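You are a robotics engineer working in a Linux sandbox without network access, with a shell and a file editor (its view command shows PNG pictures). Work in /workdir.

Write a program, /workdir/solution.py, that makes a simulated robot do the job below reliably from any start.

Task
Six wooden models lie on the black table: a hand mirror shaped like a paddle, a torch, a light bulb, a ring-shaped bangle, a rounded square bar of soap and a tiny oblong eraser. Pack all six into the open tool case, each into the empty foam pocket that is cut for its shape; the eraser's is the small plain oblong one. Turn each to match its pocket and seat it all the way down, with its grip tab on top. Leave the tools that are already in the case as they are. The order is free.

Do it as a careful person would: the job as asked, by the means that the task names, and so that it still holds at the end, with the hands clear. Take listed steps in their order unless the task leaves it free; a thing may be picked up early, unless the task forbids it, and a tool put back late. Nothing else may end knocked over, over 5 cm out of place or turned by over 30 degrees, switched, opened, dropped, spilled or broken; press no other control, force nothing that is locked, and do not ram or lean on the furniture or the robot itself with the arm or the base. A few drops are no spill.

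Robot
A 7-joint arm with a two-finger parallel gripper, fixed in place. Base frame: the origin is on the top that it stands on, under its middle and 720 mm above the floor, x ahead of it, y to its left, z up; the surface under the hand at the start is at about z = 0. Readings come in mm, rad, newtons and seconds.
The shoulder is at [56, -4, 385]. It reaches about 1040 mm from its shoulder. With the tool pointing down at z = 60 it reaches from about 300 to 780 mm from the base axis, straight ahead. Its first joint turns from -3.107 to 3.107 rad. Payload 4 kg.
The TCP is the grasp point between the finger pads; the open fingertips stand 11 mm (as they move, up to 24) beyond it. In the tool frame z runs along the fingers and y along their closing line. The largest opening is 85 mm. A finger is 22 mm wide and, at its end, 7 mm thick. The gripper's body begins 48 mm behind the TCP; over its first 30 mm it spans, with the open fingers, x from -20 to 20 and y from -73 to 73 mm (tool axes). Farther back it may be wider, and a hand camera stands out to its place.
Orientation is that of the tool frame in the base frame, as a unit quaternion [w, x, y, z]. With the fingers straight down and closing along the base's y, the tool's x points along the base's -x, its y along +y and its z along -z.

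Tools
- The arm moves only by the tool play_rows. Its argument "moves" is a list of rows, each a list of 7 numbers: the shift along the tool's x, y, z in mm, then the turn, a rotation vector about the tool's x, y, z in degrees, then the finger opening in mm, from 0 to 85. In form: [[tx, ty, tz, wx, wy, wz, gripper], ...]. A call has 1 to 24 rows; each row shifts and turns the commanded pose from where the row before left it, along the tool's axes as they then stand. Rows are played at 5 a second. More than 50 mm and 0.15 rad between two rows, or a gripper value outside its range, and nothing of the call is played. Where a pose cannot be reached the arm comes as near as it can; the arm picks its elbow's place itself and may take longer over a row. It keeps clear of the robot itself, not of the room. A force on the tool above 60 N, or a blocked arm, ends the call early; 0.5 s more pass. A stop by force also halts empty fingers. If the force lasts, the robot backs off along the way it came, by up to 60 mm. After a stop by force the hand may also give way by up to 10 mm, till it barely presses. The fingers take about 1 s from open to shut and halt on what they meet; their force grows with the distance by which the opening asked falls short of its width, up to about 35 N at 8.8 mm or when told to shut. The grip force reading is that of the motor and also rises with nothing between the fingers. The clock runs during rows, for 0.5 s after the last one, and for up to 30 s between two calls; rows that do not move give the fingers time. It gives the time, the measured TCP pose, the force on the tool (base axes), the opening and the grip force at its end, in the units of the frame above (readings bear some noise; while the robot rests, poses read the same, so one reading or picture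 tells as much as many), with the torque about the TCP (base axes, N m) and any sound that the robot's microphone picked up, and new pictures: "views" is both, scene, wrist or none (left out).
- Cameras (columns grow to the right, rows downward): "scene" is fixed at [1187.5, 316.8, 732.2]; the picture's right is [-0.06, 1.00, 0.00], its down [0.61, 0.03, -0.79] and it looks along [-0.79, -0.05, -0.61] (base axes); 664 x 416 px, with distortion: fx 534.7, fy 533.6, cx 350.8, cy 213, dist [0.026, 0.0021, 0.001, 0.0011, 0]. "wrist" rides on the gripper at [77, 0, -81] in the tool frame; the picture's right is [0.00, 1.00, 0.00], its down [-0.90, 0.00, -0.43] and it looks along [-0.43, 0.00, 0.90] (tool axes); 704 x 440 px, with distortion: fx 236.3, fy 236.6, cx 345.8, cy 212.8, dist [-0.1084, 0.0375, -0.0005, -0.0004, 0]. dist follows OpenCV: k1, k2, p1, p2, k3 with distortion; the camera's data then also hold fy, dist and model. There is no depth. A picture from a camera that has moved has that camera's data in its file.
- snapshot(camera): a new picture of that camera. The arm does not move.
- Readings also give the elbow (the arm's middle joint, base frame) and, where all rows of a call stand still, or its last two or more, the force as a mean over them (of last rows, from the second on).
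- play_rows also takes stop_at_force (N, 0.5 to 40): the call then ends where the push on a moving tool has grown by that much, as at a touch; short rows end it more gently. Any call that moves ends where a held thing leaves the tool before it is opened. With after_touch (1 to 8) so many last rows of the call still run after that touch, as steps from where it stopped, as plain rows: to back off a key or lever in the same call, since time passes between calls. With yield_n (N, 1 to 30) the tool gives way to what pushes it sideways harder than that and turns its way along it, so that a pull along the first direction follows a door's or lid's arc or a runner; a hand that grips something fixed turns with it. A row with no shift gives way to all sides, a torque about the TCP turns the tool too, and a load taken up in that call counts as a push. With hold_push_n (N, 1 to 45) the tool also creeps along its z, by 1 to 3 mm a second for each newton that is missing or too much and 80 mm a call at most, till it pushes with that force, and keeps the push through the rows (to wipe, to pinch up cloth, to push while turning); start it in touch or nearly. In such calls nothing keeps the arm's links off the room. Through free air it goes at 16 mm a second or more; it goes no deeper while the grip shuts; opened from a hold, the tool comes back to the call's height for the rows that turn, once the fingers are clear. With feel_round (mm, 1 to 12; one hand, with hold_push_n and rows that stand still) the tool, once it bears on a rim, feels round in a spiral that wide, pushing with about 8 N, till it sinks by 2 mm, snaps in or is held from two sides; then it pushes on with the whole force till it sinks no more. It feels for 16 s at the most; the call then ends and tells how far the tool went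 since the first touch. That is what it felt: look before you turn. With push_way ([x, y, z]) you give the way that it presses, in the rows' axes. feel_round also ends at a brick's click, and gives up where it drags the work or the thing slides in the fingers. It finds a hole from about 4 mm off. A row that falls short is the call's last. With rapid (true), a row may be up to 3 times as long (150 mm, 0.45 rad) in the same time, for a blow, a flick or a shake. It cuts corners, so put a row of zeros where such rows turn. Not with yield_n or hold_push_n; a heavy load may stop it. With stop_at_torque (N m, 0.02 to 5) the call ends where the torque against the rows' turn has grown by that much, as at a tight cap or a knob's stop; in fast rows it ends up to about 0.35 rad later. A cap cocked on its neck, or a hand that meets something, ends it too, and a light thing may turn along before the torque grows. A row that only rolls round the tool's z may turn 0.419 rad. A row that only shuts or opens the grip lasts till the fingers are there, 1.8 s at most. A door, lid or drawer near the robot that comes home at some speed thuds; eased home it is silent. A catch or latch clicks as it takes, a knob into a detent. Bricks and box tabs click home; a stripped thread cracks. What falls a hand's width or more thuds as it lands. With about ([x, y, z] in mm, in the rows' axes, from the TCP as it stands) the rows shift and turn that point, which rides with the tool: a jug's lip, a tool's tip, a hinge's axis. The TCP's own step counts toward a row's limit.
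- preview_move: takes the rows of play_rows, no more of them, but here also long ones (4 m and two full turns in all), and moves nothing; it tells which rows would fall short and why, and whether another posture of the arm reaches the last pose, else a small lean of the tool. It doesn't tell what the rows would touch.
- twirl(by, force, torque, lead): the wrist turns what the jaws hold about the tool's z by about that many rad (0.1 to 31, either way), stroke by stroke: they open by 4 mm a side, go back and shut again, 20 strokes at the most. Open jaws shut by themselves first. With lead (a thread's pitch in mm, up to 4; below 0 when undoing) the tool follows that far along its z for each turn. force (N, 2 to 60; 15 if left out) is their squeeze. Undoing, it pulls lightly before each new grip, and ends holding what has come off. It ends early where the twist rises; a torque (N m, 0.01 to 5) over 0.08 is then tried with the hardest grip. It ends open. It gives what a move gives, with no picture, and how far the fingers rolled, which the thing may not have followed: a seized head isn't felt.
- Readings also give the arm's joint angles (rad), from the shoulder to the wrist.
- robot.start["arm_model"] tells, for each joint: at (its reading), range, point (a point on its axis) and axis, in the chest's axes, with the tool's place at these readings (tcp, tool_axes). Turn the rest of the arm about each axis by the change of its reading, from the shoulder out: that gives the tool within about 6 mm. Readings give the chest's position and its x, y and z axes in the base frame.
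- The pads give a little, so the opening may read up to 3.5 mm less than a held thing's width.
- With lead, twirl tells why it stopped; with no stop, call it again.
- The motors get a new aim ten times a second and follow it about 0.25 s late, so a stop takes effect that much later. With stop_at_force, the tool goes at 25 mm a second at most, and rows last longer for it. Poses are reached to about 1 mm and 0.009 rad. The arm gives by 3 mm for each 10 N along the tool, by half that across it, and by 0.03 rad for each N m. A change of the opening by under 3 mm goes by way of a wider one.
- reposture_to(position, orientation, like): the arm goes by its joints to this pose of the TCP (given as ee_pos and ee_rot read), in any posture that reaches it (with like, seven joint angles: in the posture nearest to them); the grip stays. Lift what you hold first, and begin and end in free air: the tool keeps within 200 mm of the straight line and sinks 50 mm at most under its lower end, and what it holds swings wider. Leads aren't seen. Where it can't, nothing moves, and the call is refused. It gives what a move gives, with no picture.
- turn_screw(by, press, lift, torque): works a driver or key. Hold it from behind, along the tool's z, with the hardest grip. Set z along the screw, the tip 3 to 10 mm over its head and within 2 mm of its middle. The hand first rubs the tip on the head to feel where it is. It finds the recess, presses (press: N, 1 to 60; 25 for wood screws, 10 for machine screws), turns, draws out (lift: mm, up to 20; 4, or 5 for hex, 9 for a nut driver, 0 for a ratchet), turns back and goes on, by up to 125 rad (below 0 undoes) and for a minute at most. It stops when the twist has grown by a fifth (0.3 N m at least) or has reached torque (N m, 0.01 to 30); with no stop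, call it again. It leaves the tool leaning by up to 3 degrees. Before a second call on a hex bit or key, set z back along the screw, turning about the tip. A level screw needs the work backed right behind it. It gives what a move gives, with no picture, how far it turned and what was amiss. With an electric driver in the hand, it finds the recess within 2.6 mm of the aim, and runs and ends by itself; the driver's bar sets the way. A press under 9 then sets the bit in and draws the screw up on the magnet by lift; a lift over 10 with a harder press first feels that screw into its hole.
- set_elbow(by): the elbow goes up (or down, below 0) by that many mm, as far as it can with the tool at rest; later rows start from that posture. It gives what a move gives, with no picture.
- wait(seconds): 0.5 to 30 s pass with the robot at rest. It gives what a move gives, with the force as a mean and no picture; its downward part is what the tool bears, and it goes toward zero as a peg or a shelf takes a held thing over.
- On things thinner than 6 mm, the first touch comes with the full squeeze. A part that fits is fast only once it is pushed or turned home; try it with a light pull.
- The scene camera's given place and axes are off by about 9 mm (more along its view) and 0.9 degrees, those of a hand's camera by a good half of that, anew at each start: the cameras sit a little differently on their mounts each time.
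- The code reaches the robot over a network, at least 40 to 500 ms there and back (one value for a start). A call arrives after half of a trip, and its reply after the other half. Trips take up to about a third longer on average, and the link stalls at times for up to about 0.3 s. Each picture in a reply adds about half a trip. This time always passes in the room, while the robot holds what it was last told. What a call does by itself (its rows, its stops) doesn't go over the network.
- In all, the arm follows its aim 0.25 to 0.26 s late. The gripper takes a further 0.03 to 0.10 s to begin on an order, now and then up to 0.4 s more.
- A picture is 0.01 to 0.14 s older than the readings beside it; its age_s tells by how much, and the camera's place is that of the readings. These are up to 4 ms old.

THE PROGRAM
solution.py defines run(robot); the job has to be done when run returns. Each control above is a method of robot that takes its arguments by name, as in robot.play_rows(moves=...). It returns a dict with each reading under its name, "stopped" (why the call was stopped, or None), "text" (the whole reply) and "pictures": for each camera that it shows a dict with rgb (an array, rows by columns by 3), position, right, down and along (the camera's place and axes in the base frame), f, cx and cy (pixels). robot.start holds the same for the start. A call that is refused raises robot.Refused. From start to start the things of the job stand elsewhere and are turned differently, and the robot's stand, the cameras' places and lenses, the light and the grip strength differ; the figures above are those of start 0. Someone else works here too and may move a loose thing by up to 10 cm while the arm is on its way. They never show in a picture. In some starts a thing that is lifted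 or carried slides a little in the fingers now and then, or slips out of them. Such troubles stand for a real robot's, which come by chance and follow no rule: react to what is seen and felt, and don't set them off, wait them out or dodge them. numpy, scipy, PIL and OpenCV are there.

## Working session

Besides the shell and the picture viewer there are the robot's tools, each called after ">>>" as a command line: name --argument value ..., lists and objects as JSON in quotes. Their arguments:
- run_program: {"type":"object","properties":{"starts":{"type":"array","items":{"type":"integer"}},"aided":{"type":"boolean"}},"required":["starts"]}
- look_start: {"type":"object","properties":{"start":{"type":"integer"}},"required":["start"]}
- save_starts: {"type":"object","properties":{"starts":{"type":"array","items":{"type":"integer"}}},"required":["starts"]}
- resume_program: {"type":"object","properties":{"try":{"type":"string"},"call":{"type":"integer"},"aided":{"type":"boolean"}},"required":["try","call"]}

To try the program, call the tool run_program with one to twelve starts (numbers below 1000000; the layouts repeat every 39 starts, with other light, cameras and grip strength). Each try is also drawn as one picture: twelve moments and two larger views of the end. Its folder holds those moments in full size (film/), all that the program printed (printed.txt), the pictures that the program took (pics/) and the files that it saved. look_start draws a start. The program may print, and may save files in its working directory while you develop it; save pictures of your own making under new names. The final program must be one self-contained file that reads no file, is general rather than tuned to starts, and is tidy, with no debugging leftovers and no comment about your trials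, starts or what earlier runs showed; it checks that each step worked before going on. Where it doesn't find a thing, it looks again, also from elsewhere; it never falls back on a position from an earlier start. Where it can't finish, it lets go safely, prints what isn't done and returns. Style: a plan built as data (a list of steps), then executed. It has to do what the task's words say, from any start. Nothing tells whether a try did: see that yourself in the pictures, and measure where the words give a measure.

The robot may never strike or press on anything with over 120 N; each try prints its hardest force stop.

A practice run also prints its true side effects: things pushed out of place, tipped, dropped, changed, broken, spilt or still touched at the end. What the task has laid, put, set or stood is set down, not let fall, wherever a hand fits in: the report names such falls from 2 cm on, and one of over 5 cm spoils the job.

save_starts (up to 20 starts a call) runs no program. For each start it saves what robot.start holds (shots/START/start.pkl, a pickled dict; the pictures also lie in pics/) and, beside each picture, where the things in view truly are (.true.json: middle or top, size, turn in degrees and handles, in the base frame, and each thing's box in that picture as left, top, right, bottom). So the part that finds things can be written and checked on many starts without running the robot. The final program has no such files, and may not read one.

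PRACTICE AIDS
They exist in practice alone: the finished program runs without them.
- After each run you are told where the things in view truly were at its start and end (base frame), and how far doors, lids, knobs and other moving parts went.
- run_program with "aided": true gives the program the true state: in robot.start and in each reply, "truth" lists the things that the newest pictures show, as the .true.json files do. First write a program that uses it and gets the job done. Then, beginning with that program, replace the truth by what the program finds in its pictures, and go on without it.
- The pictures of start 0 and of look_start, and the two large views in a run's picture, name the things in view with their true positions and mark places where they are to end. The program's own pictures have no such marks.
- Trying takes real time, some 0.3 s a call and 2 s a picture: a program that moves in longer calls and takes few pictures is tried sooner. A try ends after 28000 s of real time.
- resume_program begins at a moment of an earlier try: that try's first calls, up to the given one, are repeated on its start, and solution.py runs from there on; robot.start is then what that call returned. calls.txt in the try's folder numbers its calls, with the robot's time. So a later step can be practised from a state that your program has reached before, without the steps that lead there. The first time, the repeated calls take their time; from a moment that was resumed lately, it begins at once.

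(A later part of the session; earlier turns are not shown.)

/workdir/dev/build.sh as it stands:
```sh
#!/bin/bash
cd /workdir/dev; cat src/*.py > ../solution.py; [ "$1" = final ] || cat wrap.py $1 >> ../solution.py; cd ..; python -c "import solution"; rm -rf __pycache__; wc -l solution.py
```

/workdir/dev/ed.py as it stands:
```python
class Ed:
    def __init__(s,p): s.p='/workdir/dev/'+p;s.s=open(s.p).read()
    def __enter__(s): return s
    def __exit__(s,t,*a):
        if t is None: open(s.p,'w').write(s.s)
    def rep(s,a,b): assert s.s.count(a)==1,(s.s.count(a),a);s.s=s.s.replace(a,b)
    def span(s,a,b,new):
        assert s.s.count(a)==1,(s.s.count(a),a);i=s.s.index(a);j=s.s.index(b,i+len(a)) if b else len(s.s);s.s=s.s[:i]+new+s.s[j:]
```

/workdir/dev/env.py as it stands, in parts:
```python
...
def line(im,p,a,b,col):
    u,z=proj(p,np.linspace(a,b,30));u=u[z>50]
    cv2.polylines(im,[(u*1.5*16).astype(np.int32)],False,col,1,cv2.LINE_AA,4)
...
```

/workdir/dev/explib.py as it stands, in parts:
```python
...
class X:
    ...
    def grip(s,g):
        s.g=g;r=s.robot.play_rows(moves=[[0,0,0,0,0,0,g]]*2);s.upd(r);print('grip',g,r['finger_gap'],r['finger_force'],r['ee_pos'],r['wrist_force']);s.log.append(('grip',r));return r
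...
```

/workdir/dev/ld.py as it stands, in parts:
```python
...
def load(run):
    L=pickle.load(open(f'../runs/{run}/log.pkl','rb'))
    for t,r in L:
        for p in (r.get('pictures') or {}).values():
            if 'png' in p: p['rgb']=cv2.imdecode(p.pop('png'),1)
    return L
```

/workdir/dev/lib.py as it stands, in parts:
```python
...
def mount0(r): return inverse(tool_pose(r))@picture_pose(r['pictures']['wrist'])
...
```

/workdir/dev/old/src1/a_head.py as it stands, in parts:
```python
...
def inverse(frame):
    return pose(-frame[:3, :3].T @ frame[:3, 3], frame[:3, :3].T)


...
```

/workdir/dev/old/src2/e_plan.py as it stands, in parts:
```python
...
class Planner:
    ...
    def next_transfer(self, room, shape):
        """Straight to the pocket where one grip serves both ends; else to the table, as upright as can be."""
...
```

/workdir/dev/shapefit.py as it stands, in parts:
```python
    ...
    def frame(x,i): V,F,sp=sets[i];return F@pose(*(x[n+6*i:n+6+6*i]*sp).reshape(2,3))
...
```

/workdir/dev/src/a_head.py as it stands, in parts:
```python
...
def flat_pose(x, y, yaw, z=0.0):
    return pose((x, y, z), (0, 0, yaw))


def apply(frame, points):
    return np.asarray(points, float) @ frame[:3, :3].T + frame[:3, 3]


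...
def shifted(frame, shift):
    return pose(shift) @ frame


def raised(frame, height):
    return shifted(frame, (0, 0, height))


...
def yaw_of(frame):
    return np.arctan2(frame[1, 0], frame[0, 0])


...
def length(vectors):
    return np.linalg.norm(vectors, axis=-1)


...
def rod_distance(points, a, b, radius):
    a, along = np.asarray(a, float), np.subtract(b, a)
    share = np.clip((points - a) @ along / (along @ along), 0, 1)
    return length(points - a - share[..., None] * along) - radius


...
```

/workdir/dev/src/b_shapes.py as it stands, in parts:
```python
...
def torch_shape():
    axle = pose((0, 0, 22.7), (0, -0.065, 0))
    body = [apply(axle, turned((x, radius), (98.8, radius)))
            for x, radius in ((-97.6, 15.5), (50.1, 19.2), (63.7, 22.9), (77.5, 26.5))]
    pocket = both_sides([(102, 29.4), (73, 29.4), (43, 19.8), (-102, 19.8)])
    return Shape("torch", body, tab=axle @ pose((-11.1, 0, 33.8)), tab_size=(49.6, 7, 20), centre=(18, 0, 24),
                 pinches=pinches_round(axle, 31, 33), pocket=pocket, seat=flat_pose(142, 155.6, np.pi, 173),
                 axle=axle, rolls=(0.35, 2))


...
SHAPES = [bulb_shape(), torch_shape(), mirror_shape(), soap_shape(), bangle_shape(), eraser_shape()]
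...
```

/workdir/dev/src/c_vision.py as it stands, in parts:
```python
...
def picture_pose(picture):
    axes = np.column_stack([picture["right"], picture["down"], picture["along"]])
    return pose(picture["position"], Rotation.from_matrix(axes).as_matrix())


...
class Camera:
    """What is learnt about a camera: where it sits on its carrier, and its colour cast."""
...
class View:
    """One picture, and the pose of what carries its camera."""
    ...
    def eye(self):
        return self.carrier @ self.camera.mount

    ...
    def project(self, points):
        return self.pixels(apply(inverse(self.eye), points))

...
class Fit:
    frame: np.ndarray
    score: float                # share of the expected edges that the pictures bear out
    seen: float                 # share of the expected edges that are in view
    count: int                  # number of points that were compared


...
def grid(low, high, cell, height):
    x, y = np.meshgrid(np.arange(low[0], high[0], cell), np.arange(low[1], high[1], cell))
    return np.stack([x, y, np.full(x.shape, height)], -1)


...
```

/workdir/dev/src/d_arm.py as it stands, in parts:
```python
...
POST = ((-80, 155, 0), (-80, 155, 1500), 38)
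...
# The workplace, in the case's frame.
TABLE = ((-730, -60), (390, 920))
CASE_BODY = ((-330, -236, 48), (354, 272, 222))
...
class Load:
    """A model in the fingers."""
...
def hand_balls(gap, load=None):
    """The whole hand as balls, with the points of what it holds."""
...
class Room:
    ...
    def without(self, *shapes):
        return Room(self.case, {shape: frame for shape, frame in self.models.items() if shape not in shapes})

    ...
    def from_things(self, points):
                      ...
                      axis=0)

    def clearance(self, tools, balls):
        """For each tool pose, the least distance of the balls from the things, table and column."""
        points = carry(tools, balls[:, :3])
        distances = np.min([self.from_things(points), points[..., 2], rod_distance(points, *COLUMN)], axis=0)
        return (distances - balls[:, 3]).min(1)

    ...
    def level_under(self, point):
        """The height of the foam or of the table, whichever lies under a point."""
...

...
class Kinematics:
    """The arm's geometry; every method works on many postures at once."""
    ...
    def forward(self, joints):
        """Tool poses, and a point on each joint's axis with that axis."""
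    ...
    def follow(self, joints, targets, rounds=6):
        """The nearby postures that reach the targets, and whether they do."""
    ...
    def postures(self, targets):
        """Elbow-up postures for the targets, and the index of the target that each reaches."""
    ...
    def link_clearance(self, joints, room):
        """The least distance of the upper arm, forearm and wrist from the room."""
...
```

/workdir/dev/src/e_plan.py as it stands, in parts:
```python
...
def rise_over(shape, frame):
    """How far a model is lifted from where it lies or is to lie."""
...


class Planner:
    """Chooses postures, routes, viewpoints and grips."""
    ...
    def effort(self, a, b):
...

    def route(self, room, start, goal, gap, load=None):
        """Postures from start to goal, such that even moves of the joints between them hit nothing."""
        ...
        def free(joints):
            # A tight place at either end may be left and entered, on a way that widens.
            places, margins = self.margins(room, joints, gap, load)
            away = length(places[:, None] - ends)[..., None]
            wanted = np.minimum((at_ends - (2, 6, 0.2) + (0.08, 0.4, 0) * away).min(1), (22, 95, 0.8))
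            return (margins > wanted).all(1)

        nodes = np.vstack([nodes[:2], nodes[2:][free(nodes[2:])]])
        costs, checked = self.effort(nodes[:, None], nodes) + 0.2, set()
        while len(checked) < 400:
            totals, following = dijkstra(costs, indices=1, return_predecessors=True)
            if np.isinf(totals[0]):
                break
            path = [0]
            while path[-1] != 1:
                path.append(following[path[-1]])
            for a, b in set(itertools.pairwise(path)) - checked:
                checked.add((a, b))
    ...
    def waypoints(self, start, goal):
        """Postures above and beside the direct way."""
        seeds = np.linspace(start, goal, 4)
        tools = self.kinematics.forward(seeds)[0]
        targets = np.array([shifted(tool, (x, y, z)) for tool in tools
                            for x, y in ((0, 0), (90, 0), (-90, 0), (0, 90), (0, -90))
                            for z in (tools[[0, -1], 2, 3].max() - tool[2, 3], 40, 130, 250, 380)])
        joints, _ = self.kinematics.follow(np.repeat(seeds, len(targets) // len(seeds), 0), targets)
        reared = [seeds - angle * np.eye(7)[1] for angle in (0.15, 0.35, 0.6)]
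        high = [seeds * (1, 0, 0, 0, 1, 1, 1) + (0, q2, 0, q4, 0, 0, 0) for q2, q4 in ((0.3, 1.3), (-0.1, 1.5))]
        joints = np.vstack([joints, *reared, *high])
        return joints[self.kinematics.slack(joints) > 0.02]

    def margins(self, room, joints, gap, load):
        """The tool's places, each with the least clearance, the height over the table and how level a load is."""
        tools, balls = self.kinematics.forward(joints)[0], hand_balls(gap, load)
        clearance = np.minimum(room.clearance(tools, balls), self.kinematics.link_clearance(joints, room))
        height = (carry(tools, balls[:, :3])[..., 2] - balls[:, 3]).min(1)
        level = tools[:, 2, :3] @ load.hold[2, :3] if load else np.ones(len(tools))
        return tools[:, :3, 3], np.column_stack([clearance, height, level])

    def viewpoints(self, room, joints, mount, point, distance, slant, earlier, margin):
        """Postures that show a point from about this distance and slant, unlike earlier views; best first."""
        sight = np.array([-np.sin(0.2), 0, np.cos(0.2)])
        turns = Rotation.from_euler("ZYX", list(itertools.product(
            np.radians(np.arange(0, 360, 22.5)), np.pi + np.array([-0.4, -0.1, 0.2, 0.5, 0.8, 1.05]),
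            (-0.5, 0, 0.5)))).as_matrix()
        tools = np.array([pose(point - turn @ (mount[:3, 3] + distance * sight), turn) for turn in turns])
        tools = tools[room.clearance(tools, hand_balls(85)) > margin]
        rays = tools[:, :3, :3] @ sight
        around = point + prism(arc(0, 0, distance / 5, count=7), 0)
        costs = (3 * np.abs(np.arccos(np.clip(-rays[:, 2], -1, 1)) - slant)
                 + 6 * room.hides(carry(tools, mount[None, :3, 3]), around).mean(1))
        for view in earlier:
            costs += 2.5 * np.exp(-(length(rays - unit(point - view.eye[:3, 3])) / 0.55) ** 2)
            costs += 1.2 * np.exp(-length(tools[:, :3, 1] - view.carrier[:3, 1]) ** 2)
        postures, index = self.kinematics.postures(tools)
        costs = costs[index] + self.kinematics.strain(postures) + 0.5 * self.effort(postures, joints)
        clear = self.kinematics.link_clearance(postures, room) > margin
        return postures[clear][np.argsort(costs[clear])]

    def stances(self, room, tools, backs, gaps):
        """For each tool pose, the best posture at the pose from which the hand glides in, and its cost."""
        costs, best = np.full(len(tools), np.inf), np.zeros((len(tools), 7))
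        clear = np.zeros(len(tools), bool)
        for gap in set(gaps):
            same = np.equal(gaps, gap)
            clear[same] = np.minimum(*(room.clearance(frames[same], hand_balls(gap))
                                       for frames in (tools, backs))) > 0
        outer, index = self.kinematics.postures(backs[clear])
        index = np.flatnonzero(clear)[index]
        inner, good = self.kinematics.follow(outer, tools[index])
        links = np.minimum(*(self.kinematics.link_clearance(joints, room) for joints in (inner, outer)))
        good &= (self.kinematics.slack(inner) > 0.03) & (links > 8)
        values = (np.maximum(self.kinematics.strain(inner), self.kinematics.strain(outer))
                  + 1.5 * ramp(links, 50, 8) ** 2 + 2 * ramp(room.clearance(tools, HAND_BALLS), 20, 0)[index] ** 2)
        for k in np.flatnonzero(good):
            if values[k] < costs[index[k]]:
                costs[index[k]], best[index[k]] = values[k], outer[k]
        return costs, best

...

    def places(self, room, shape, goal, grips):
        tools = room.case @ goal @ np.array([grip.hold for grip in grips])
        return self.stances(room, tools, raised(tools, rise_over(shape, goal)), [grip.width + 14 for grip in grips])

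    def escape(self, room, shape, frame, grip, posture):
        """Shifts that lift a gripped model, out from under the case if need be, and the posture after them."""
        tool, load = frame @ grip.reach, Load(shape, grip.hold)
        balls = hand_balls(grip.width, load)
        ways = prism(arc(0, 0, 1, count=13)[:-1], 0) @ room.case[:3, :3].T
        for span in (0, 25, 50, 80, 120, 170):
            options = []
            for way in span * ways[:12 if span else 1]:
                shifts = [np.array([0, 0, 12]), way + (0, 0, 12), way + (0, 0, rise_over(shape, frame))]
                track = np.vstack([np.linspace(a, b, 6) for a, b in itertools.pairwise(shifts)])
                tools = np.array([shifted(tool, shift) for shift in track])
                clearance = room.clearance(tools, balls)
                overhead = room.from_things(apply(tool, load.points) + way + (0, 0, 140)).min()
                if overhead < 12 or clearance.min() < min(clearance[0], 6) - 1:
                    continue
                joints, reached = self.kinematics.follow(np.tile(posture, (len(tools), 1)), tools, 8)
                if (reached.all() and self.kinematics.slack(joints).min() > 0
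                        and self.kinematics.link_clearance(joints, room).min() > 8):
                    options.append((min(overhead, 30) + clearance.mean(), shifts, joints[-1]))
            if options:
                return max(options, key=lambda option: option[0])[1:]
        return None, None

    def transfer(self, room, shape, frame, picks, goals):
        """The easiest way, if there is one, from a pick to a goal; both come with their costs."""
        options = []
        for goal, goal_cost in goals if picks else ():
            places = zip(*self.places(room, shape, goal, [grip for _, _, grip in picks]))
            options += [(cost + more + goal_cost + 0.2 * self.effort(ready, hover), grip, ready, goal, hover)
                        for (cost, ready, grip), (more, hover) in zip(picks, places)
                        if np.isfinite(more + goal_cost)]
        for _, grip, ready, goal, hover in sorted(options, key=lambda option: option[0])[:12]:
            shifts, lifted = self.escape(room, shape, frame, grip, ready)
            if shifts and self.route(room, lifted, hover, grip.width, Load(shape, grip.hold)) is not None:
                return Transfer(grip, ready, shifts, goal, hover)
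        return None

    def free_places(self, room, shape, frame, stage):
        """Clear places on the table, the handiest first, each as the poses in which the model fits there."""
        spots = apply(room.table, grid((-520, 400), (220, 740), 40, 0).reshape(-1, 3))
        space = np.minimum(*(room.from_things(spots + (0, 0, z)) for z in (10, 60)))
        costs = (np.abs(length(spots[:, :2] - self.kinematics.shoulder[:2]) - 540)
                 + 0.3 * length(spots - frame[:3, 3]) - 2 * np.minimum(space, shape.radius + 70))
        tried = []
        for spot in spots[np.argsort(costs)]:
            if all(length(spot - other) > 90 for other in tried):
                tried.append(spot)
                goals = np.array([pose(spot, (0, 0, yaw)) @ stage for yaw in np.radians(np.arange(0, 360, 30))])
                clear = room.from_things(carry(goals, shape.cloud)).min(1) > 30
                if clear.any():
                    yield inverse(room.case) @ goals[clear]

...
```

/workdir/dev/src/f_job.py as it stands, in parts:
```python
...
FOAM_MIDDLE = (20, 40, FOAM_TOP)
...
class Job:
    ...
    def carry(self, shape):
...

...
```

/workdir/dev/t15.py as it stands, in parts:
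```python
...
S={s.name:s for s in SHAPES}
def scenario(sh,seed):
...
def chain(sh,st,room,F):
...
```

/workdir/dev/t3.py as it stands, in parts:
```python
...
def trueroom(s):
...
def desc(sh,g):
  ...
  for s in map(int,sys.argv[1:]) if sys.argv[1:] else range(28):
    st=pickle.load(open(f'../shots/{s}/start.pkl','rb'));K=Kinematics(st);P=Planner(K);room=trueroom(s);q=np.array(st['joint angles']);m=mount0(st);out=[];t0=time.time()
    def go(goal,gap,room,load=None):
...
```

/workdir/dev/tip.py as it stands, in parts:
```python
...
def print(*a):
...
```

View /workdir/runs/013_start49/film.png

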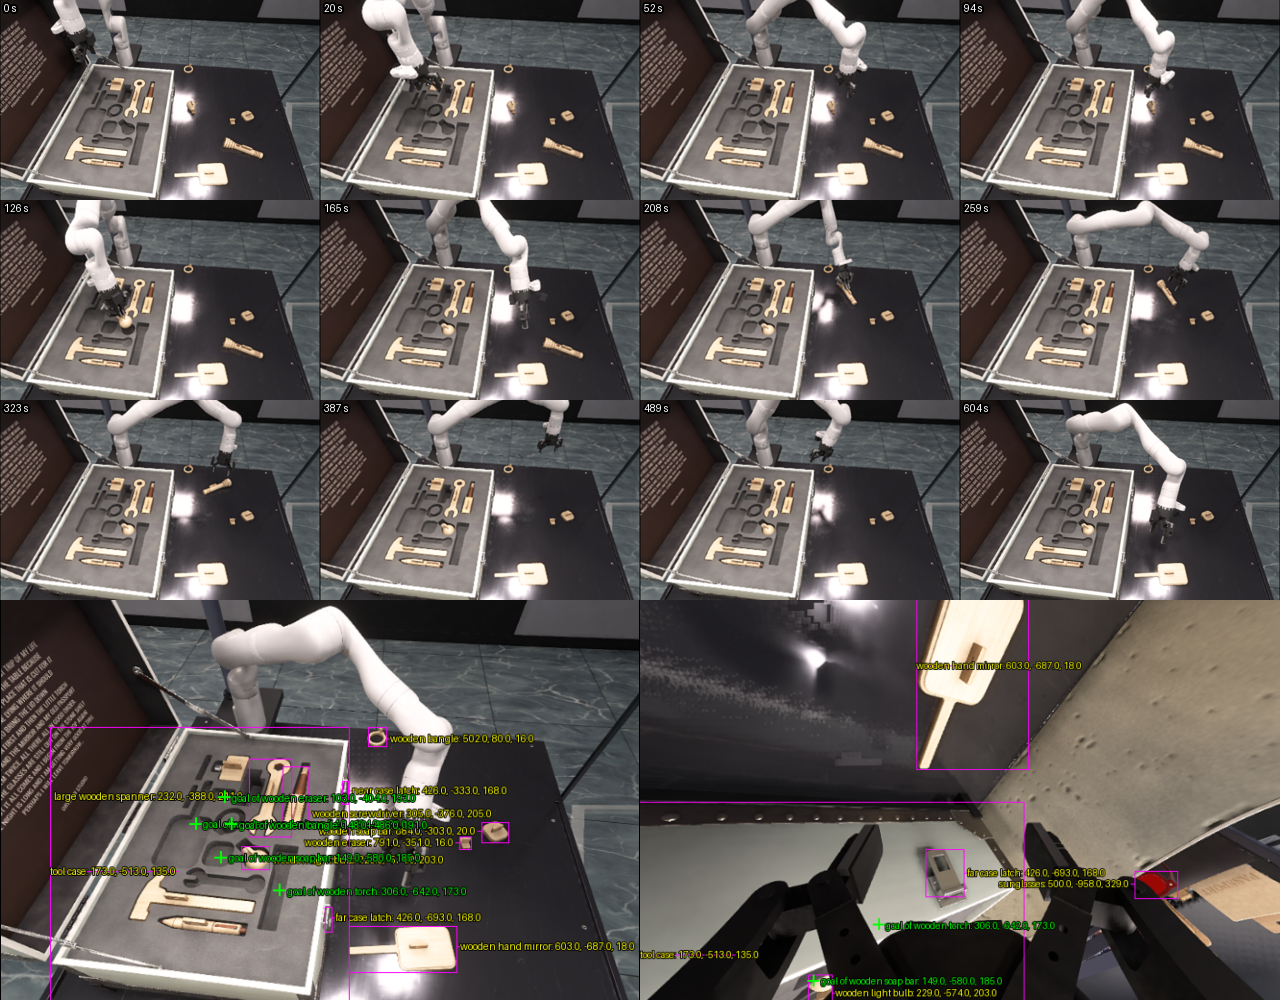

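```bash
cd /workdir/dev; export OMP_NUM_THREADS=1 OPENBLAS_NUM_THREADS=1; cat t3.py | head -50; cat > t22.py <<'E'
from t3 import *
ims=[]
for s in (10,4):
    st=pickle.load(open(f'../shots/{s}/start.pkl','rb'));room=trueroom(s);p=st['pictures']['scene'];v=View(p,Camera(np.eye(4)),picture_pose(p))
    g=grid((-1000,-500),(600,1200),3,0);im=cv2.remap(v.rgb,v.project(apply(room.case,g)).astype(np.float32),None,cv2.INTER_LINEAR)
    im=np.ascontiguousarray((255*(im/255)**.6).astype(np.uint8)[...,::-1])
    for x in range(-1000,600,200): cv2.line(im,((x+1000)//3,0),((x+1000)//3,12),(0,255,255));cv2.putText(im,str(x),((x+1000)//3,24),0,.35,(0,255,255))
    for y in range(-400,1200,200): cv2.line(im,(0,(y+500)//3),(12,(y+500)//3),(0,255,255));cv2.putText(im,str(y),(14,(y+500)//3),0,.35,(0,255,255))
    for k in range(28):
        r=trueroom(k);b=inverse(r.case)[:2,3];cv2.circle(im,(int(b[0]+1000)//3,int(b[1]+500)//3),3,(0,0,255),-1)
        for F in r.models.values(): b=(inverse(r.case)@F)[:2,3];cv2.circle(im,(int(b[0]+1000)//3,int(b[1]+500)//3),1,(0,255,0),-1)
    ims.append(im)
cv2.imwrite('m1.png',np.hstack(ims))
E
python t22.py
```

```text
from lib import *
from tab import truth,casepose
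import sys
NAMES={'mirror':'wooden hand mirror','torch':'wooden torch','soap':'wooden soap bar','eraser':'wooden eraser','bulb':'wooden light bulb','bangle':'wooden bangle'}
def trueroom(s):
    T=truth(s);th,R,t=casepose(T)
    return Room(flat_pose(*t,th),{sh:flat_pose(*T[NAMES[sh.name]]['centre'][:2],np.radians(T[NAMES[sh.name]]['yaw']+90*(sh.name=='eraser'))) for sh in SHAPES})
def desc(sh,g):
    h=inverse(sh.tab)@g.hold
    return f"{'E' if g.width>10 else 'S'}{np.degrees(np.arcsin(h[2,0])):.0f}"+('tw' if difference(g.hold,g.reach)[1]>.01 else '')
if __name__=='__main__':
  for s in map(int,sys.argv[1:]) if sys.argv[1:] else range(28):
    st=pickle.load(open(f'../shots/{s}/start.pkl','rb'));K=Kinematics(st);P=Planner(K);room=trueroom(s);q=np.array(st['joint angles']);m=mount0(st);out=[];t0=time.time()
    def go(goal,gap,room,load=None):
        global q
        r=P.route(room,q,goal,gap,load);q=goal
        return 'X' if r is None else str(len(r)-2)
    out.append(go(P.viewpoints(room,q,m,apply(room.case,(0,60,209)),340,.25,[],60)[0],85,room))
    for sh in SHAPES:
      for k in range(3):
        F=room.models[sh];V=P.viewpoints(room,q,m,apply(F,sh.centre),215,.55,[],25)
        a=go(V[0],85,room)
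        t=P.next_transfer(room,sh)
        if t is None: out.append(sh.name[:3]+':NONE');break
        a+=go(t.ready,t.grip.opening,room)
        q=K.follow(q[None],shifted(F@t.grip.reach,t.escape[-1])[None],8)[0][0]
        a+=go(t.hover,t.grip.width,room.without(sh),Load(sh,t.grip.hold))
        room.models[sh]=room.case@t.goal
        e=length(t.escape[-1][:2])
        out.append(f"{sh.name[:3]}:{desc(sh,t.grip)}{'>%d'%round(e) if e else ''}/{a}"+('*' if t.goal[2,3]<100 else ''))
        if t.goal[2,3]>100: break
    print(s,' '.join(out),round(time.time()-t0),flush=True)
```

View /workdir/dev/m1.png

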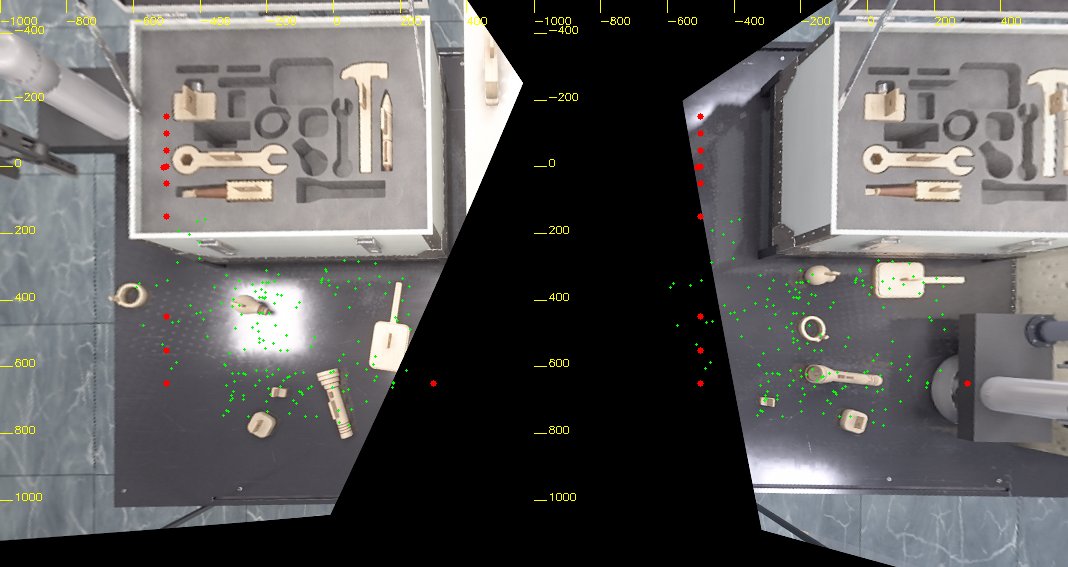

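```bash
cd /workdir/dev; export OMP_NUM_THREADS=1 OPENBLAS_NUM_THREADS=1; cat > t25.py <<'E'
"""offline: carry routes' length, height, edge distance"""
from t3 import *
def stats(K,room,r,load):
    J=np.vstack([np.linspace(a,b,20) for a,b in itertools.pairwise(r)]);T=K.forward(J)[0];c=apply(inverse(room.case),carry(T,apply(inverse(load.hold),[load.shape.centre]))[:,0])
    h=np.array([p[2]-room.level_under(apply(room.case,p)) for p in c]);inc=h<c[:,2]
    lev=np.degrees(np.arccos(np.clip(T[:,2,:3]@load.hold[2,:3],-1,1)))
    return np.array([length(np.diff(c,axis=0)).sum(),length(c[-1]-c[0]),c[:,2].max(),h[inc].max() if inc.any() else 0,c[:,0].min(),min(c[0,0],c[-1,0]),c[:,1].max(),np.abs(np.diff(r,axis=0)).max(1).sum()*100,lev.max(),100*(r[0][5]*r[-1][5]<0)])
if __name__=='__main__':
  R=[]
  for s in range(*map(int,sys.argv[1:4])):
    st=pickle.load(open(f'../shots/{s}/start.pkl','rb'));K=Kinematics(st);P=Planner(K);room=trueroom(s);t0=time.time()
    for sh in SHAPES:
      for k in range(3):
        F=room.models[sh];t=P.next_transfer(room,sh)
        if t is None: print(s,sh.name,'NONE');break
        q=K.follow(t.ready[None],shifted(F@t.grip.reach,t.escape[-1])[None],8)[0][0];load=Load(sh,t.grip.hold)
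        r=P.route(room.without(sh),q,t.hover,t.grip.width,load);x=stats(K,room,r,load);R.append(np.r_[x,t.goal[2,3]<100])
        if x[0]>1300 or x[4]<min(x[5]-30,-450) or x[6]>850: print(s,sh.name,desc(sh,t.grip),'*'*int(t.goal[2,3]<100),x.round().astype(int),flush=True)
        room.models[sh]=room.case@t.goal
        if t.goal[2,3]>100: break
  R=np.array(R);print('len direct zmax hcase xmin xends ymax joint tilt flip')
  for k in (0,1): print(k,(R[:,-1]==k).sum(),R[R[:,-1]==k].mean(0).round().astype(int)[:-1],np.percentile(R[R[:,-1]==k],90,axis=0).round().astype(int)[:-1])
E
python t25.py 0 28 2 > o1.txt & python t25.py 1 28 2; wait; cat o1.txt
```

```text
19 bangle S25 * [1458  572  409  168 -575 -530  400  340   35  100]
len direct zmax hcase xmin xends ymax joint tilt flip
0 84 [ 787  603  327  107 -175 -169  519  188   11    5] [1013  766  392  174   37   37  686  294   28    0]
1 15 [ 616  347  224   17 -238 -229  579  200   16   27] [1101  528  317   56   -6   -6  714  362   36  100]
4 mirror S40tw * [1209  580  357    0 -553 -480  502  348   23  100]
8 bangle S20 * [1338  633  326  117 -595 -592  400  256   28  100]
10 mirror E50  [1346  644  601  173   37   37  546  153   34    0]
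22 bangle S-10  [ 873  499  302   83 -491 -401  268  160    5    0]
len direct zmax hcase xmin xends ymax joint tilt flip
0 84 [ 805  621  328  105 -198 -190  532  195   12    4] [1029  797  391  159   37   37  717  286   26    0]
1 13 [ 595  351  225    9 -251 -238  554  173   12   31] [1146  622  331    0   58   74  730  330   28  100]
```

```bash
cd /workdir/dev; export OMP_NUM_THREADS=1 OPENBLAS_NUM_THREADS=1; cat > e1.py <<'E'
from ed import Ed
with Ed('src/d_arm.py') as e:
    e.rep('TABLE = ((-730, -60), (390, 920))','TABLE = ((-650, -300), (400, 990))')
    e.rep('''    def clearance(self, tools, balls):''','''    def from_edges(self, points):
        """How far points lie inside the table's open edges."""
        local = apply(inverse(self.table), points)
        return np.minimum(local[..., 0] - TABLE[0][0], TABLE[1][1] - local[..., 1])

    def clearance(self, tools, balls):''')
with Ed('src/e_plan.py') as e:
    e.rep('(at_ends - (2, 6, 0.2) + (0.08, 0.4, 0) * away).min(1), (22, 95, 0.8))','(at_ends - (2, 6, 0.2, 25) + (0.08, 0.4, 0, 0) * away).min(1), (22, 95, 0.8, 220))')
    e.span('''        """The tool's places, each with the least''','    def viewpoints','''        """The tool's places, each with its clearance and height, and how level and far from an edge a load is."""
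        tools, balls = self.kinematics.forward(joints)[0], hand_balls(gap, load)
        clearance = np.minimum(room.clearance(tools, balls), self.kinematics.link_clearance(joints, room))
        height = (carry(tools, balls[:, :3])[..., 2] - balls[:, 3]).min(1)
        level = inside = np.ones(len(tools))
        if load:
            level, inside = tools[:, 2, :3] @ load.hold[2, :3], room.from_edges(tools[:, :3, 3])
        return tools[:, :3, 3], np.column_stack([clearance, height, level, inside])

''')
    e.rep('''    def stances(self, room, tools, backs, gaps):
        """For each tool pose, the best posture at the pose from which the hand glides in, and its cost."""''','''    def stances(self, room, tools, backs, gaps, origins=None):
        """For each tool pose, the best posture at the pose from which the hand glides in, and its cost.

        With origins, the cost includes the way from these postures.
        """''')
    e.rep('''        for k in np.flatnonzero(good):
''','''        if origins is not None:
            values += 0.6 * self.effort(origins[index], outer)
        for k in np.flatnonzero(good):
''')
    e.span('    def places(self, room','    def escape','''    def places(self, room, shape, goal, grips, origins=None):
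        tools = room.case @ goal @ np.array([grip.hold for grip in grips])
        gaps = [grip.width + 14 for grip in grips]
        return self.stances(room, tools, raised(tools, rise_over(shape, goal)), gaps, origins)

''')
    e.span('''        options = []
        for goal, goal_cost in goals if picks else ():''','        for _, grip, ready, goal, hover in sorted','''        if not picks:
            return None
        costs, readies, grips = zip(*picks)
        options = []
        for goal, goal_cost in goals:
            more, hovers = self.places(room, shape, goal, grips, np.array(readies))
            options += [(cost, grip, ready, goal, hover)
                        for cost, grip, ready, hover in zip(more + costs + goal_cost, grips, readies, hovers)
                        if np.isfinite(cost)]
''')
    e.rep('''                 + 0.3 * length(spots - frame[:3, 3]) - 2 * np.minimum(space, shape.radius + 70))''','''                 + 0.3 * length(spots - frame[:3, 3]) - 2 * np.minimum(space, shape.radius + 70)
                 - 2 * np.minimum(room.from_edges(spots), 280))''')
E
python e1.py; grep -n "TABLE" src/*.py | cut -c1-150; python t25.py 0 28 2 > o1.txt & python t25.py 1 28 2; wait; cat o1.txt
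```

```text
src/c_vision.py:368:              else apply(room.table, grid(*TABLE, 3, 7)))
src/d_arm.py:9:TABLE = ((-650, -300), (400, 990))
src/d_arm.py:91:        return np.minimum(local[..., 0] - TABLE[0][0], TABLE[1][1] - local[..., 1])
src/f_job.py:83:TABLE_SPOTS = [(60, 560, 0), (-40, 430, 0), (-250, 580, 0), (-470, 330, 0)]
src/f_job.py:184:        for count, spot in enumerate(TABLE_SPOTS + OUTER_SPOTS, 1):
src/f_job.py:186:            if count >= len(TABLE_SPOTS) and count % 2 == 0:
src/f_job.py:194:        points = list(apply(self.room.case, [*TABLE_SPOTS, FOAM_MIDDLE, *OUTER_SPOTS]))
3 bangle S-0  [1325  801  475  196 -487 -487  658  157   34    0]
len direct zmax hcase xmin xends ymax joint tilt flip
0 84 [ 789  602  330  108 -174 -169  520  178   12    5] [1018  766  410  174   37   37  686  284   31    0]
1 15 [ 524  343  207    6 -223 -223  586  134   10   13] [892 522 302   0  -6  -6 716 179  21  60]
10 mirror E50  [1345  644  601  181   37   37  546  142   34    0]
len direct zmax hcase xmin xends ymax joint tilt flip
0 84 [ 812  619  335  108 -192 -187  534  183   13    2] [1048  789  431  167   37   37  717  265   33    0]
1 13 [ 479  325  200    0 -218 -218  550  117    8    0] [794 540 300   0  64  64 655 183  18   0]
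```

```bash
cd /workdir/dev; export OMP_NUM_THREADS=1 OPENBLAS_NUM_THREADS=1; cat > e1.py <<'E'
from ed import Ed
with Ed('src/e_plan.py') as e:
    e.rep('''        costs, checked = self.effort(nodes[:, None], nodes) + 0.2, set()
''','''        stops = self.kinematics.forward(nodes)[0][:, :3, 3] * (1, 1, 2) * bool(load)    # a load stays low and near
        costs, checked = self.effort(nodes[:, None], nodes) + length(stops[:, None] - stops) / 500 + 0.2, set()
''')
E
python e1.py; time python t25.py 0 28 2 > o1.txt & python t25.py 1 28 2; wait; cat o1.txt
```

```text
5 bangle S5 * [1309  512  432  221 -433 -433  464  266    2    0]
len direct zmax hcase xmin xends ymax joint tilt flip
0 84 [ 754  602  306   91 -174 -169  518  179    9    5] [918 766 340 126  37  37 686 267  22   0]
1 15 [ 498  343  184   20 -223 -223  581  143    7   13] [871 522 290  47  -6  -6 709 225  11  60]
8 eraser S30  [1305  739  346  137 -158 -158  659  292   36  100]
len direct zmax hcase xmin xends ymax joint tilt flip
0 84 [ 765  619  307   92 -192 -187  530  185    9    2] [944 789 343 124  37  37 717 271  20   0]
1 13 [ 417  325  155    0 -218 -218  537  123    5    0] [612 540 179   0  64  64 652 200   8   0]
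real	3m32.513s
user	3m12.955s
sys	0m1.463s
```

```bash
cd /workdir/dev; export OMP_NUM_THREADS=1 OPENBLAS_NUM_THREADS=1; sed -i 's/rolls=(0.35, 2))/rolls=(0.35, 1.4, 2))/' src/b_shapes.py; cat > t22.py <<'E'
from t15 import *
sh=S['bulb'];st,room,F,d=scenario(sh,6);room.models[sh]=F;print(d,F[:3,3])
K=Kinematics(st);P=Planner(K);q=np.array(st['joint angles']);m=mount0(st)
V=P.viewpoints(room,q,m,apply(F,sh.centre),185+.4*sh.radius,.55,[],25);print(len(V),q)
for v in V[:60:5]: print(v,P.route(room,q,v,85) is not None,P.margins(room,v[None],85,None))
E
python t22.py
```

```text
bulb 6 s12 [-303.  341.] table t92 y103 [168.93 393.86  24.13]
803 [-2.21 -0.75 -1.25  1.59 -0.72  1.77 -2.24]
[ 0.92  1.06 -0.35  1.21  0.05  1.34 -1.94] False (array([[220.49, 449.21, 135.21]]), array([[ 54.56, 102.22,   1.  ,   1.  ]]))
[ 0.75  0.99 -0.69  1.49  0.4   1.22 -0.72] False (array([[207.93, 401.09, 150.95]]), array([[ 29.91, 137.78,   1.  ,   1.  ]]))
[ 1.18  1.08 -0.35  1.17  0.29  1.46 -1.52] False (array([[172.68, 448.69, 135.21]]), array([[ 75.09, 102.22,   1.  ,   1.  ]]))
[ 1.29  1.03 -0.35  1.3   0.42  1.39 -1.32] False (array([[152.56, 434.92, 135.21]]), array([[ 66.19, 102.22,   1.  ,   1.  ]]))
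[ 1.22  0.88  0.    1.46 -0.02  1.2  -0.03] False (array([[203.34, 404.43, 150.95]]), array([[ 48.65, 137.78,   1.  ,   1.  ]]))
[ 1.06  1.1  -0.35  1.13  0.33  1.48  1.29] False (array([[242.34, 435.87, 134.64]]), array([[ 67.02, 101.65,   1.  ,   1.  ]]))
[ 1.53  1.17 -0.35  1.22  0.64  1.49 -2.19] False (array([[115.18, 448.69, 102.24]]), array([[62.35, 69.93,  1.  ,  1.  ]]))
[ 1.21  1.05 -0.69  1.5   0.8   1.4  -1.36] False (array([[139.24, 414.5 , 135.21]]), array([[ 53.58, 102.22,   1.  ,   1.  ]]))
[ 1.63  1.05 -0.35  1.58  0.82  1.27 -2.18] False (array([[ 99.43, 412.92, 102.24]]), array([[47.19, 69.93,  1.  ,  1.  ]]))
[ 1.5   0.77 -0.35  2.01  0.98  0.9  -1.01] False (array([[139.76, 366.68, 135.21]]), array([[ 26.17, 102.22,   1.  ,   1.  ]]))
[ 1.07  0.92 -0.69  1.68  0.86  1.22  0.2 ] False (array([[187.36, 401.94, 150.95]]), array([[ 37.56, 137.78,   1.  ,   1.  ]]))
[ 1.32  0.88  0.35  1.51 -0.39  1.22 -0.04] False (array([[207.93, 401.09, 150.95]]), array([[ 29.91, 137.78,   1.  ,   1.  ]]))
```

```bash
cd /workdir/dev; export OMP_NUM_THREADS=1 OPENBLAS_NUM_THREADS=1; cat > t26.py <<'E'
"""routes from start postures"""
from t3 import *
R=[];t0=time.time();out=[]
for s in range(28):
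    st=pickle.load(open(f'../shots/{s}/start.pkl','rb'));K=Kinematics(st);P=Planner(K);room=trueroom(s);q=np.array(st['joint angles']);m=mount0(st);o=''
    for p,d,mg in ((FOAM_MIDDLE,380,70),((-200,450,20),210,25)):
        for v in P.viewpoints(room,q,m,apply(room.case,p),d,.25,[],mg)[:60:15]:
            r=P.route(room,q,v,85);o+='X' if r is None else str(len(r)-2)
        o+=' '
    out.append(f'{s}:{o}')
print(*out,time.time()-t0)
E
python t26.py > o1.txt & sleep 3; cat > e1.py <<'E'
from ed import Ed
with Ed('src/e_plan.py') as e:
    e.rep('''        joints = np.vstack([joints, *reared, *high])
''','''        uneven = start + (goal - start) * np.random.default_rng(0).random((40, 7))
        joints = np.vstack([joints, *reared, *high, uneven])
''')
E
python e1.py; python t26.py; wait; cat o1.txt
```

```text
0:0000 1110  1:0000 0000  2:0000 1110  3:0000 1011  4:0000 0000  5:0000 0000  6:0000 0000  7:0000 0000  8:0000 0000  9:1111 2222  10:0000 0000  11:0000 0000  12:XXXX XXXX  13:0000 0011  14:0000 0000  15:0000 0110  16:0000 0000  17:0000 1000  18:0000 0010  19:0000 0001  20:22XX XX21  21:0000 0000  22:0000 0000  23:0000 0000  24:0000 0000  25:0000 1111  26:0000 0010  27:0000 0000  75.99812722206116
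0:0000 1110  1:0000 0000  2:0000 1110  3:0000 1011  4:0000 0000  5:0000 0000  6:0000 0000  7:0000 0000  8:0000 0000  9:1111 2221  10:0000 0000  11:0000 0000  12:XXXX XXXX  13:0000 0011  14:0000 0000  15:0000 0110  16:0000 0000  17:0000 1000  18:0000 0010  19:0000 0001  20:XXXX XX21  21:0000 0000  22:0000 0000  23:0000 0000  24:0000 0000  25:0000 1111  26:0000 0010  27:0000 0000  75.76512408256531
```

```bash
cd /workdir/dev; export OMP_NUM_THREADS=1 OPENBLAS_NUM_THREADS=1; cat > t22.py <<'E'
from t3 import *
for s in range(28):
    st=pickle.load(open(f'../shots/{s}/start.pkl','rb'));K=Kinematics(st);P=Planner(K);room=trueroom(s);q=np.array(st['joint angles']);m=mount0(st)
    print(s,q.round(1),np.round(st['ee_pos']),P.margins(room,q[None],85,None)[1][0,0].round())
    if s in (12,20):
        v=P.viewpoints(room,q,m,apply(room.case,FOAM_MIDDLE),380,.25,[],70)[0];J=np.linspace(q,v,12);T,pts,_=K.forward(J)
        print('  goal',v,'\n  hand',room.clearance(T,hand_balls(85)).round(),'\n  link',K.link_clearance(J,room).round(),'\n  elbow',(rod_distance(pts[:,3],*POST)-118).round())
E
python t22.py
```

```text
0 [-0.9  0.6 -1.4  1.5  0.6  1.6  2.6] [476. -20. 427.] -26.0
1 [ 1.2  0.1 -0.   1.5  0.   1.5  2. ] [192. 323. 476.] 46.0
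2 [-0.7  0.4 -1.2  1.4  0.4  1.6  2.7] [458.  39. 468.] 143.0
3 [ 0.2  0.2  0.8  1.7 -0.1  1.3 -2.5] [ 406. -155.  408.] 116.0
4 [-0.6  0.4 -1.1  1.4  0.3  1.5  2.7] [457.  47. 460.] 142.0
5 [ 0.7  0.2 -0.1  1.2  0.   1.7  2.4] [375. 265. 510.] 87.0
6 [ 0.6  0.3 -0.1  1.3  0.   1.5  2.4] [399. 289. 445.] 108.0
7 [ 0.8  0.2  0.1  1.3 -0.   1.6  2.4] [345. 272. 508.] 67.0
8 [-0.   0.5 -0.7  1.2  0.3  1.6  2.5] [512. 182. 448.] 145.0
9 [-2.1 -0.6 -1.2  1.7 -0.5  1.6 -2.3] [376. -20. 444.] 90.0
10 [-0.5  0.3  0.4  1.3 -0.1  1.5 -2.3] [ 396. -305.  446.] 140.0
11 [ 0.8  0.3 -0.1  1.4  0.   1.5  2.2] [322. 329. 447.] 75.0
12 [-2.2 -0.7 -1.3  1.6 -0.7  1.8 -2.2] [424.  -0. 438.] 102.0
  goal [-0.13  0.28 -0.35  1.26  0.04  1.54 -2.56] 
  hand [109. 131. 145. 149. 142. 126. 111. 100.  96. 103. 122. 154.] 
  link [102.  92.  47.  -4. -42. -51. -29.   9.  50.  88.  91.  94.] 
  elbow [162. 104.  47.  -4. -42. -51. -29.   9.  50.  88. 123. 151.]
13 [ 1.4  0.3  0.1  1.4 -0.   1.5  1.8] [162. 430. 442.] 18.0
14 [ 1.   0.1  0.   1.5 -0.   1.6  2.2] [251. 281. 498.] 53.0
15 [ 0.4  0.3  0.9  1.4 -0.2  1.6 -2.6] [ 445. -117.  474.] 121.0
16 [ 1.1  0.3 -0.1  1.5  0.   1.4  2. ] [243. 390. 409.] 53.0
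17 [-0.3  0.3 -1.   1.3  0.3  1.6  2.6] [443. 123. 487.] 111.0
18 [ 1.3  0.1 -0.   1.6  0.   1.5  1.8] [143. 348. 456.] 36.0
19 [ 0.2  0.3  0.8  1.3 -0.2  1.6 -2.6] [ 434. -152.  496.] 127.0
20 [-2.  -0.6 -1.2  1.7 -0.5  1.7 -2.4] [376.  -4. 452.] 81.0
  goal [-0.25  0.29 -0.35  1.24  0.03  1.55 -2.44] 
  hand [157. 165. 167. 165. 153. 140. 127. 118. 115. 120. 133. 155.] 
  link [ 81.  36.  -3. -29. -35. -20.   7.  41.  75. 107. 129. 132.] 
  elbow [ 81.  36.  -3. -29. -35. -20.   7.  41.  75. 107. 136. 161.]
21 [ 1.   0.3 -0.1  1.5  0.   1.4  2. ] [262. 388. 410.] 59.0
22 [-0.3  0.3  0.4  1.4 -0.1  1.4 -2.4] [ 428. -246.  426.] 137.0
23 [ 0.5  0.2 -0.2  1.3  0.   1.6  2.4] [386. 252. 490.] 99.0
24 [1.3 0.1 0.  1.5 0.  1.5 1.9] [165. 338. 479.] 41.0
25 [ 1.5  0.1 -0.   1.6  0.   1.4  1.6] [ 88. 366. 453.] 25.0
26 [-1.3  0.1  0.1  1.5 -0.   1.5 -1.7] [ 107. -360.  466.] 80.0
27 [-0.   0.2 -0.7  1.5  0.1  1.4  2.5] [384. 186. 448.] 121.0
```

```bash
cd /workdir/dev; export OMP_NUM_THREADS=1 OPENBLAS_NUM_THREADS=1; cat > e1.py <<'E'
from ed import Ed
with Ed('src/e_plan.py') as e:
    e.span('''        uneven = start''','''        return joints[self.kinematics.slack''','''        # With the upper arm erect, the elbow can change sides while the hand stays where it is.
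        bearings = np.linspace(*np.arctan2(tools[[0, -1], 1, 3], tools[[0, -1], 0, 3]), len(seeds))
        erect = [(seed[0], 0, seed[0] - bearing, q4, 0, 1.5, seed[6])
                 for seed, bearing in zip(seeds, bearings) for q4 in (1.3, 1.6)]
        joints = np.vstack([joints, *reared, *high, erect])
''')
E
python e1.py; python t26.py & cat > t22.py <<'E'
from t3 import *
# every start posture in every case position, with noise
rng=np.random.default_rng(0);Q=[np.array(pickle.load(open(f'../shots/{s}/start.pkl','rb'))['joint angles']) for s in (0,9,12,20,2)]
Q+=[q*(-1,1,-1,1,-1,1,-1) for q in Q[:4]]
for s in (0,1,3,9,2,5,4,10):
    st=pickle.load(open(f'../shots/{s}/start.pkl','rb'));K=Kinematics(st);P=Planner(K);room=trueroom(s);m=mount0(st);o=[]
    for q in Q:
        q=q+rng.normal(0,.07,7);mg=P.margins(room,q[None],85,None)[1][0,0]
        if mg<-40: o.append('.');continue
        for k,v in enumerate(P.viewpoints(room,q,m,apply(room.case,FOAM_MIDDLE),380,.25,[],70)[:15:5]):
            r=P.route(room,q,v,85)
            if r is not None: break
        o.append('X' if r is None else f'{k}/{len(r)-2}')
    print(s,*o)
E
python t22.py; wait
```

```text
0 0/0 0/1 0/1 0/2 0/0 0/0 0/1 0/1 0/1
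1 . 0/1 0/1 0/1 0/0 0/0 . . .
3 0/0 0/2 0/1 0/1 0/0 0/0 0/0 0/0 0/0
9 0/0 0/1 0/1 0/1 0/0 0/0 0/0 0/0 0/0
2 0/0 0/2 0/1 0/1 0/0 0/0 0/0 0/0 0/0
5 0/0 0/1 0/1 0/1 0/0 0/0 0/0 0/0 0/0
4 0/0 0/1 0/1 0/1 0/0 0/0 0/0 0/0 0/0
10 0/0 0/1 0/1 0/1 0/0 0/0 0/0 0/0 0/0
0:0000 1110  1:0000 0000  2:0000 1110  3:0000 1011  4:0000 0000  5:0000 0000  6:0000 0000  7:0000 0000  8:0000 0000  9:1111 1211  10:0000 0000  11:0000 0000  12:1111 2222  13:0000 0011  14:0000 0000  15:0000 0110  16:0000 0000  17:0000 1000  18:0000 0010  19:0000 0001  20:1121 1121  21:0000 0000  22:0000 0000  23:0000 0000  24:0000 0000  25:0000 1111  26:0000 0010  27:0000 0000  42.969881772994995
```

```bash
cd /workdir/dev; export OMP_NUM_THREADS=1 OPENBLAS_NUM_THREADS=1; ./build.sh; cat > t27.py <<'E'
"""offline: layouts with every model moved by up to 10 cm and turned at random"""
from t15 import *
for seed in range(*map(int,sys.argv[1:4])):
    s=seed%28;rng=np.random.default_rng(seed);st=pickle.load(open(f'../shots/{s}/start.pkl','rb'));room=trueroom(s);out=[]
    for sh in SHAPES:
        for _ in range(200):
            a=rng.uniform(0,6.28);F=flat_pose(*(room.models[sh][:2,3]+rng.uniform(0,100)*np.array([np.cos(a),np.sin(a)])),rng.uniform(0,6.28))
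            P=apply(F,sh.cloud);r=room.without(sh)
            if min(r.from_things(P).min(),r.from_things(P+(0,0,60)).min())>5 and room.from_edges(P).min()>0: room.models[sh]=F;break
    todo=list(SHAPES)
    for rnd in range(2):
        for sh in list(todo):
            F=room.models[sh];o=chain(sh,st,room,F)
            if o[-1]=='ok': todo.remove(sh);room.models[sh]=room.case@sh.seat;out.append(str(len(o)))
            else: out.append(f"[{sh.name} {F[:2,3].round()} c{(inverse(room.case)@F)[:2,3].round()} y{np.degrees(yaw_of(F)):.0f} {' '.join(o)}]")
    print(seed,s,*out,'FAIL'*bool(todo),flush=True)
E
(nohup python t27.py 0 112 1 > o2.txt 2>&1 &)
```

```text
1865 solution.py
```

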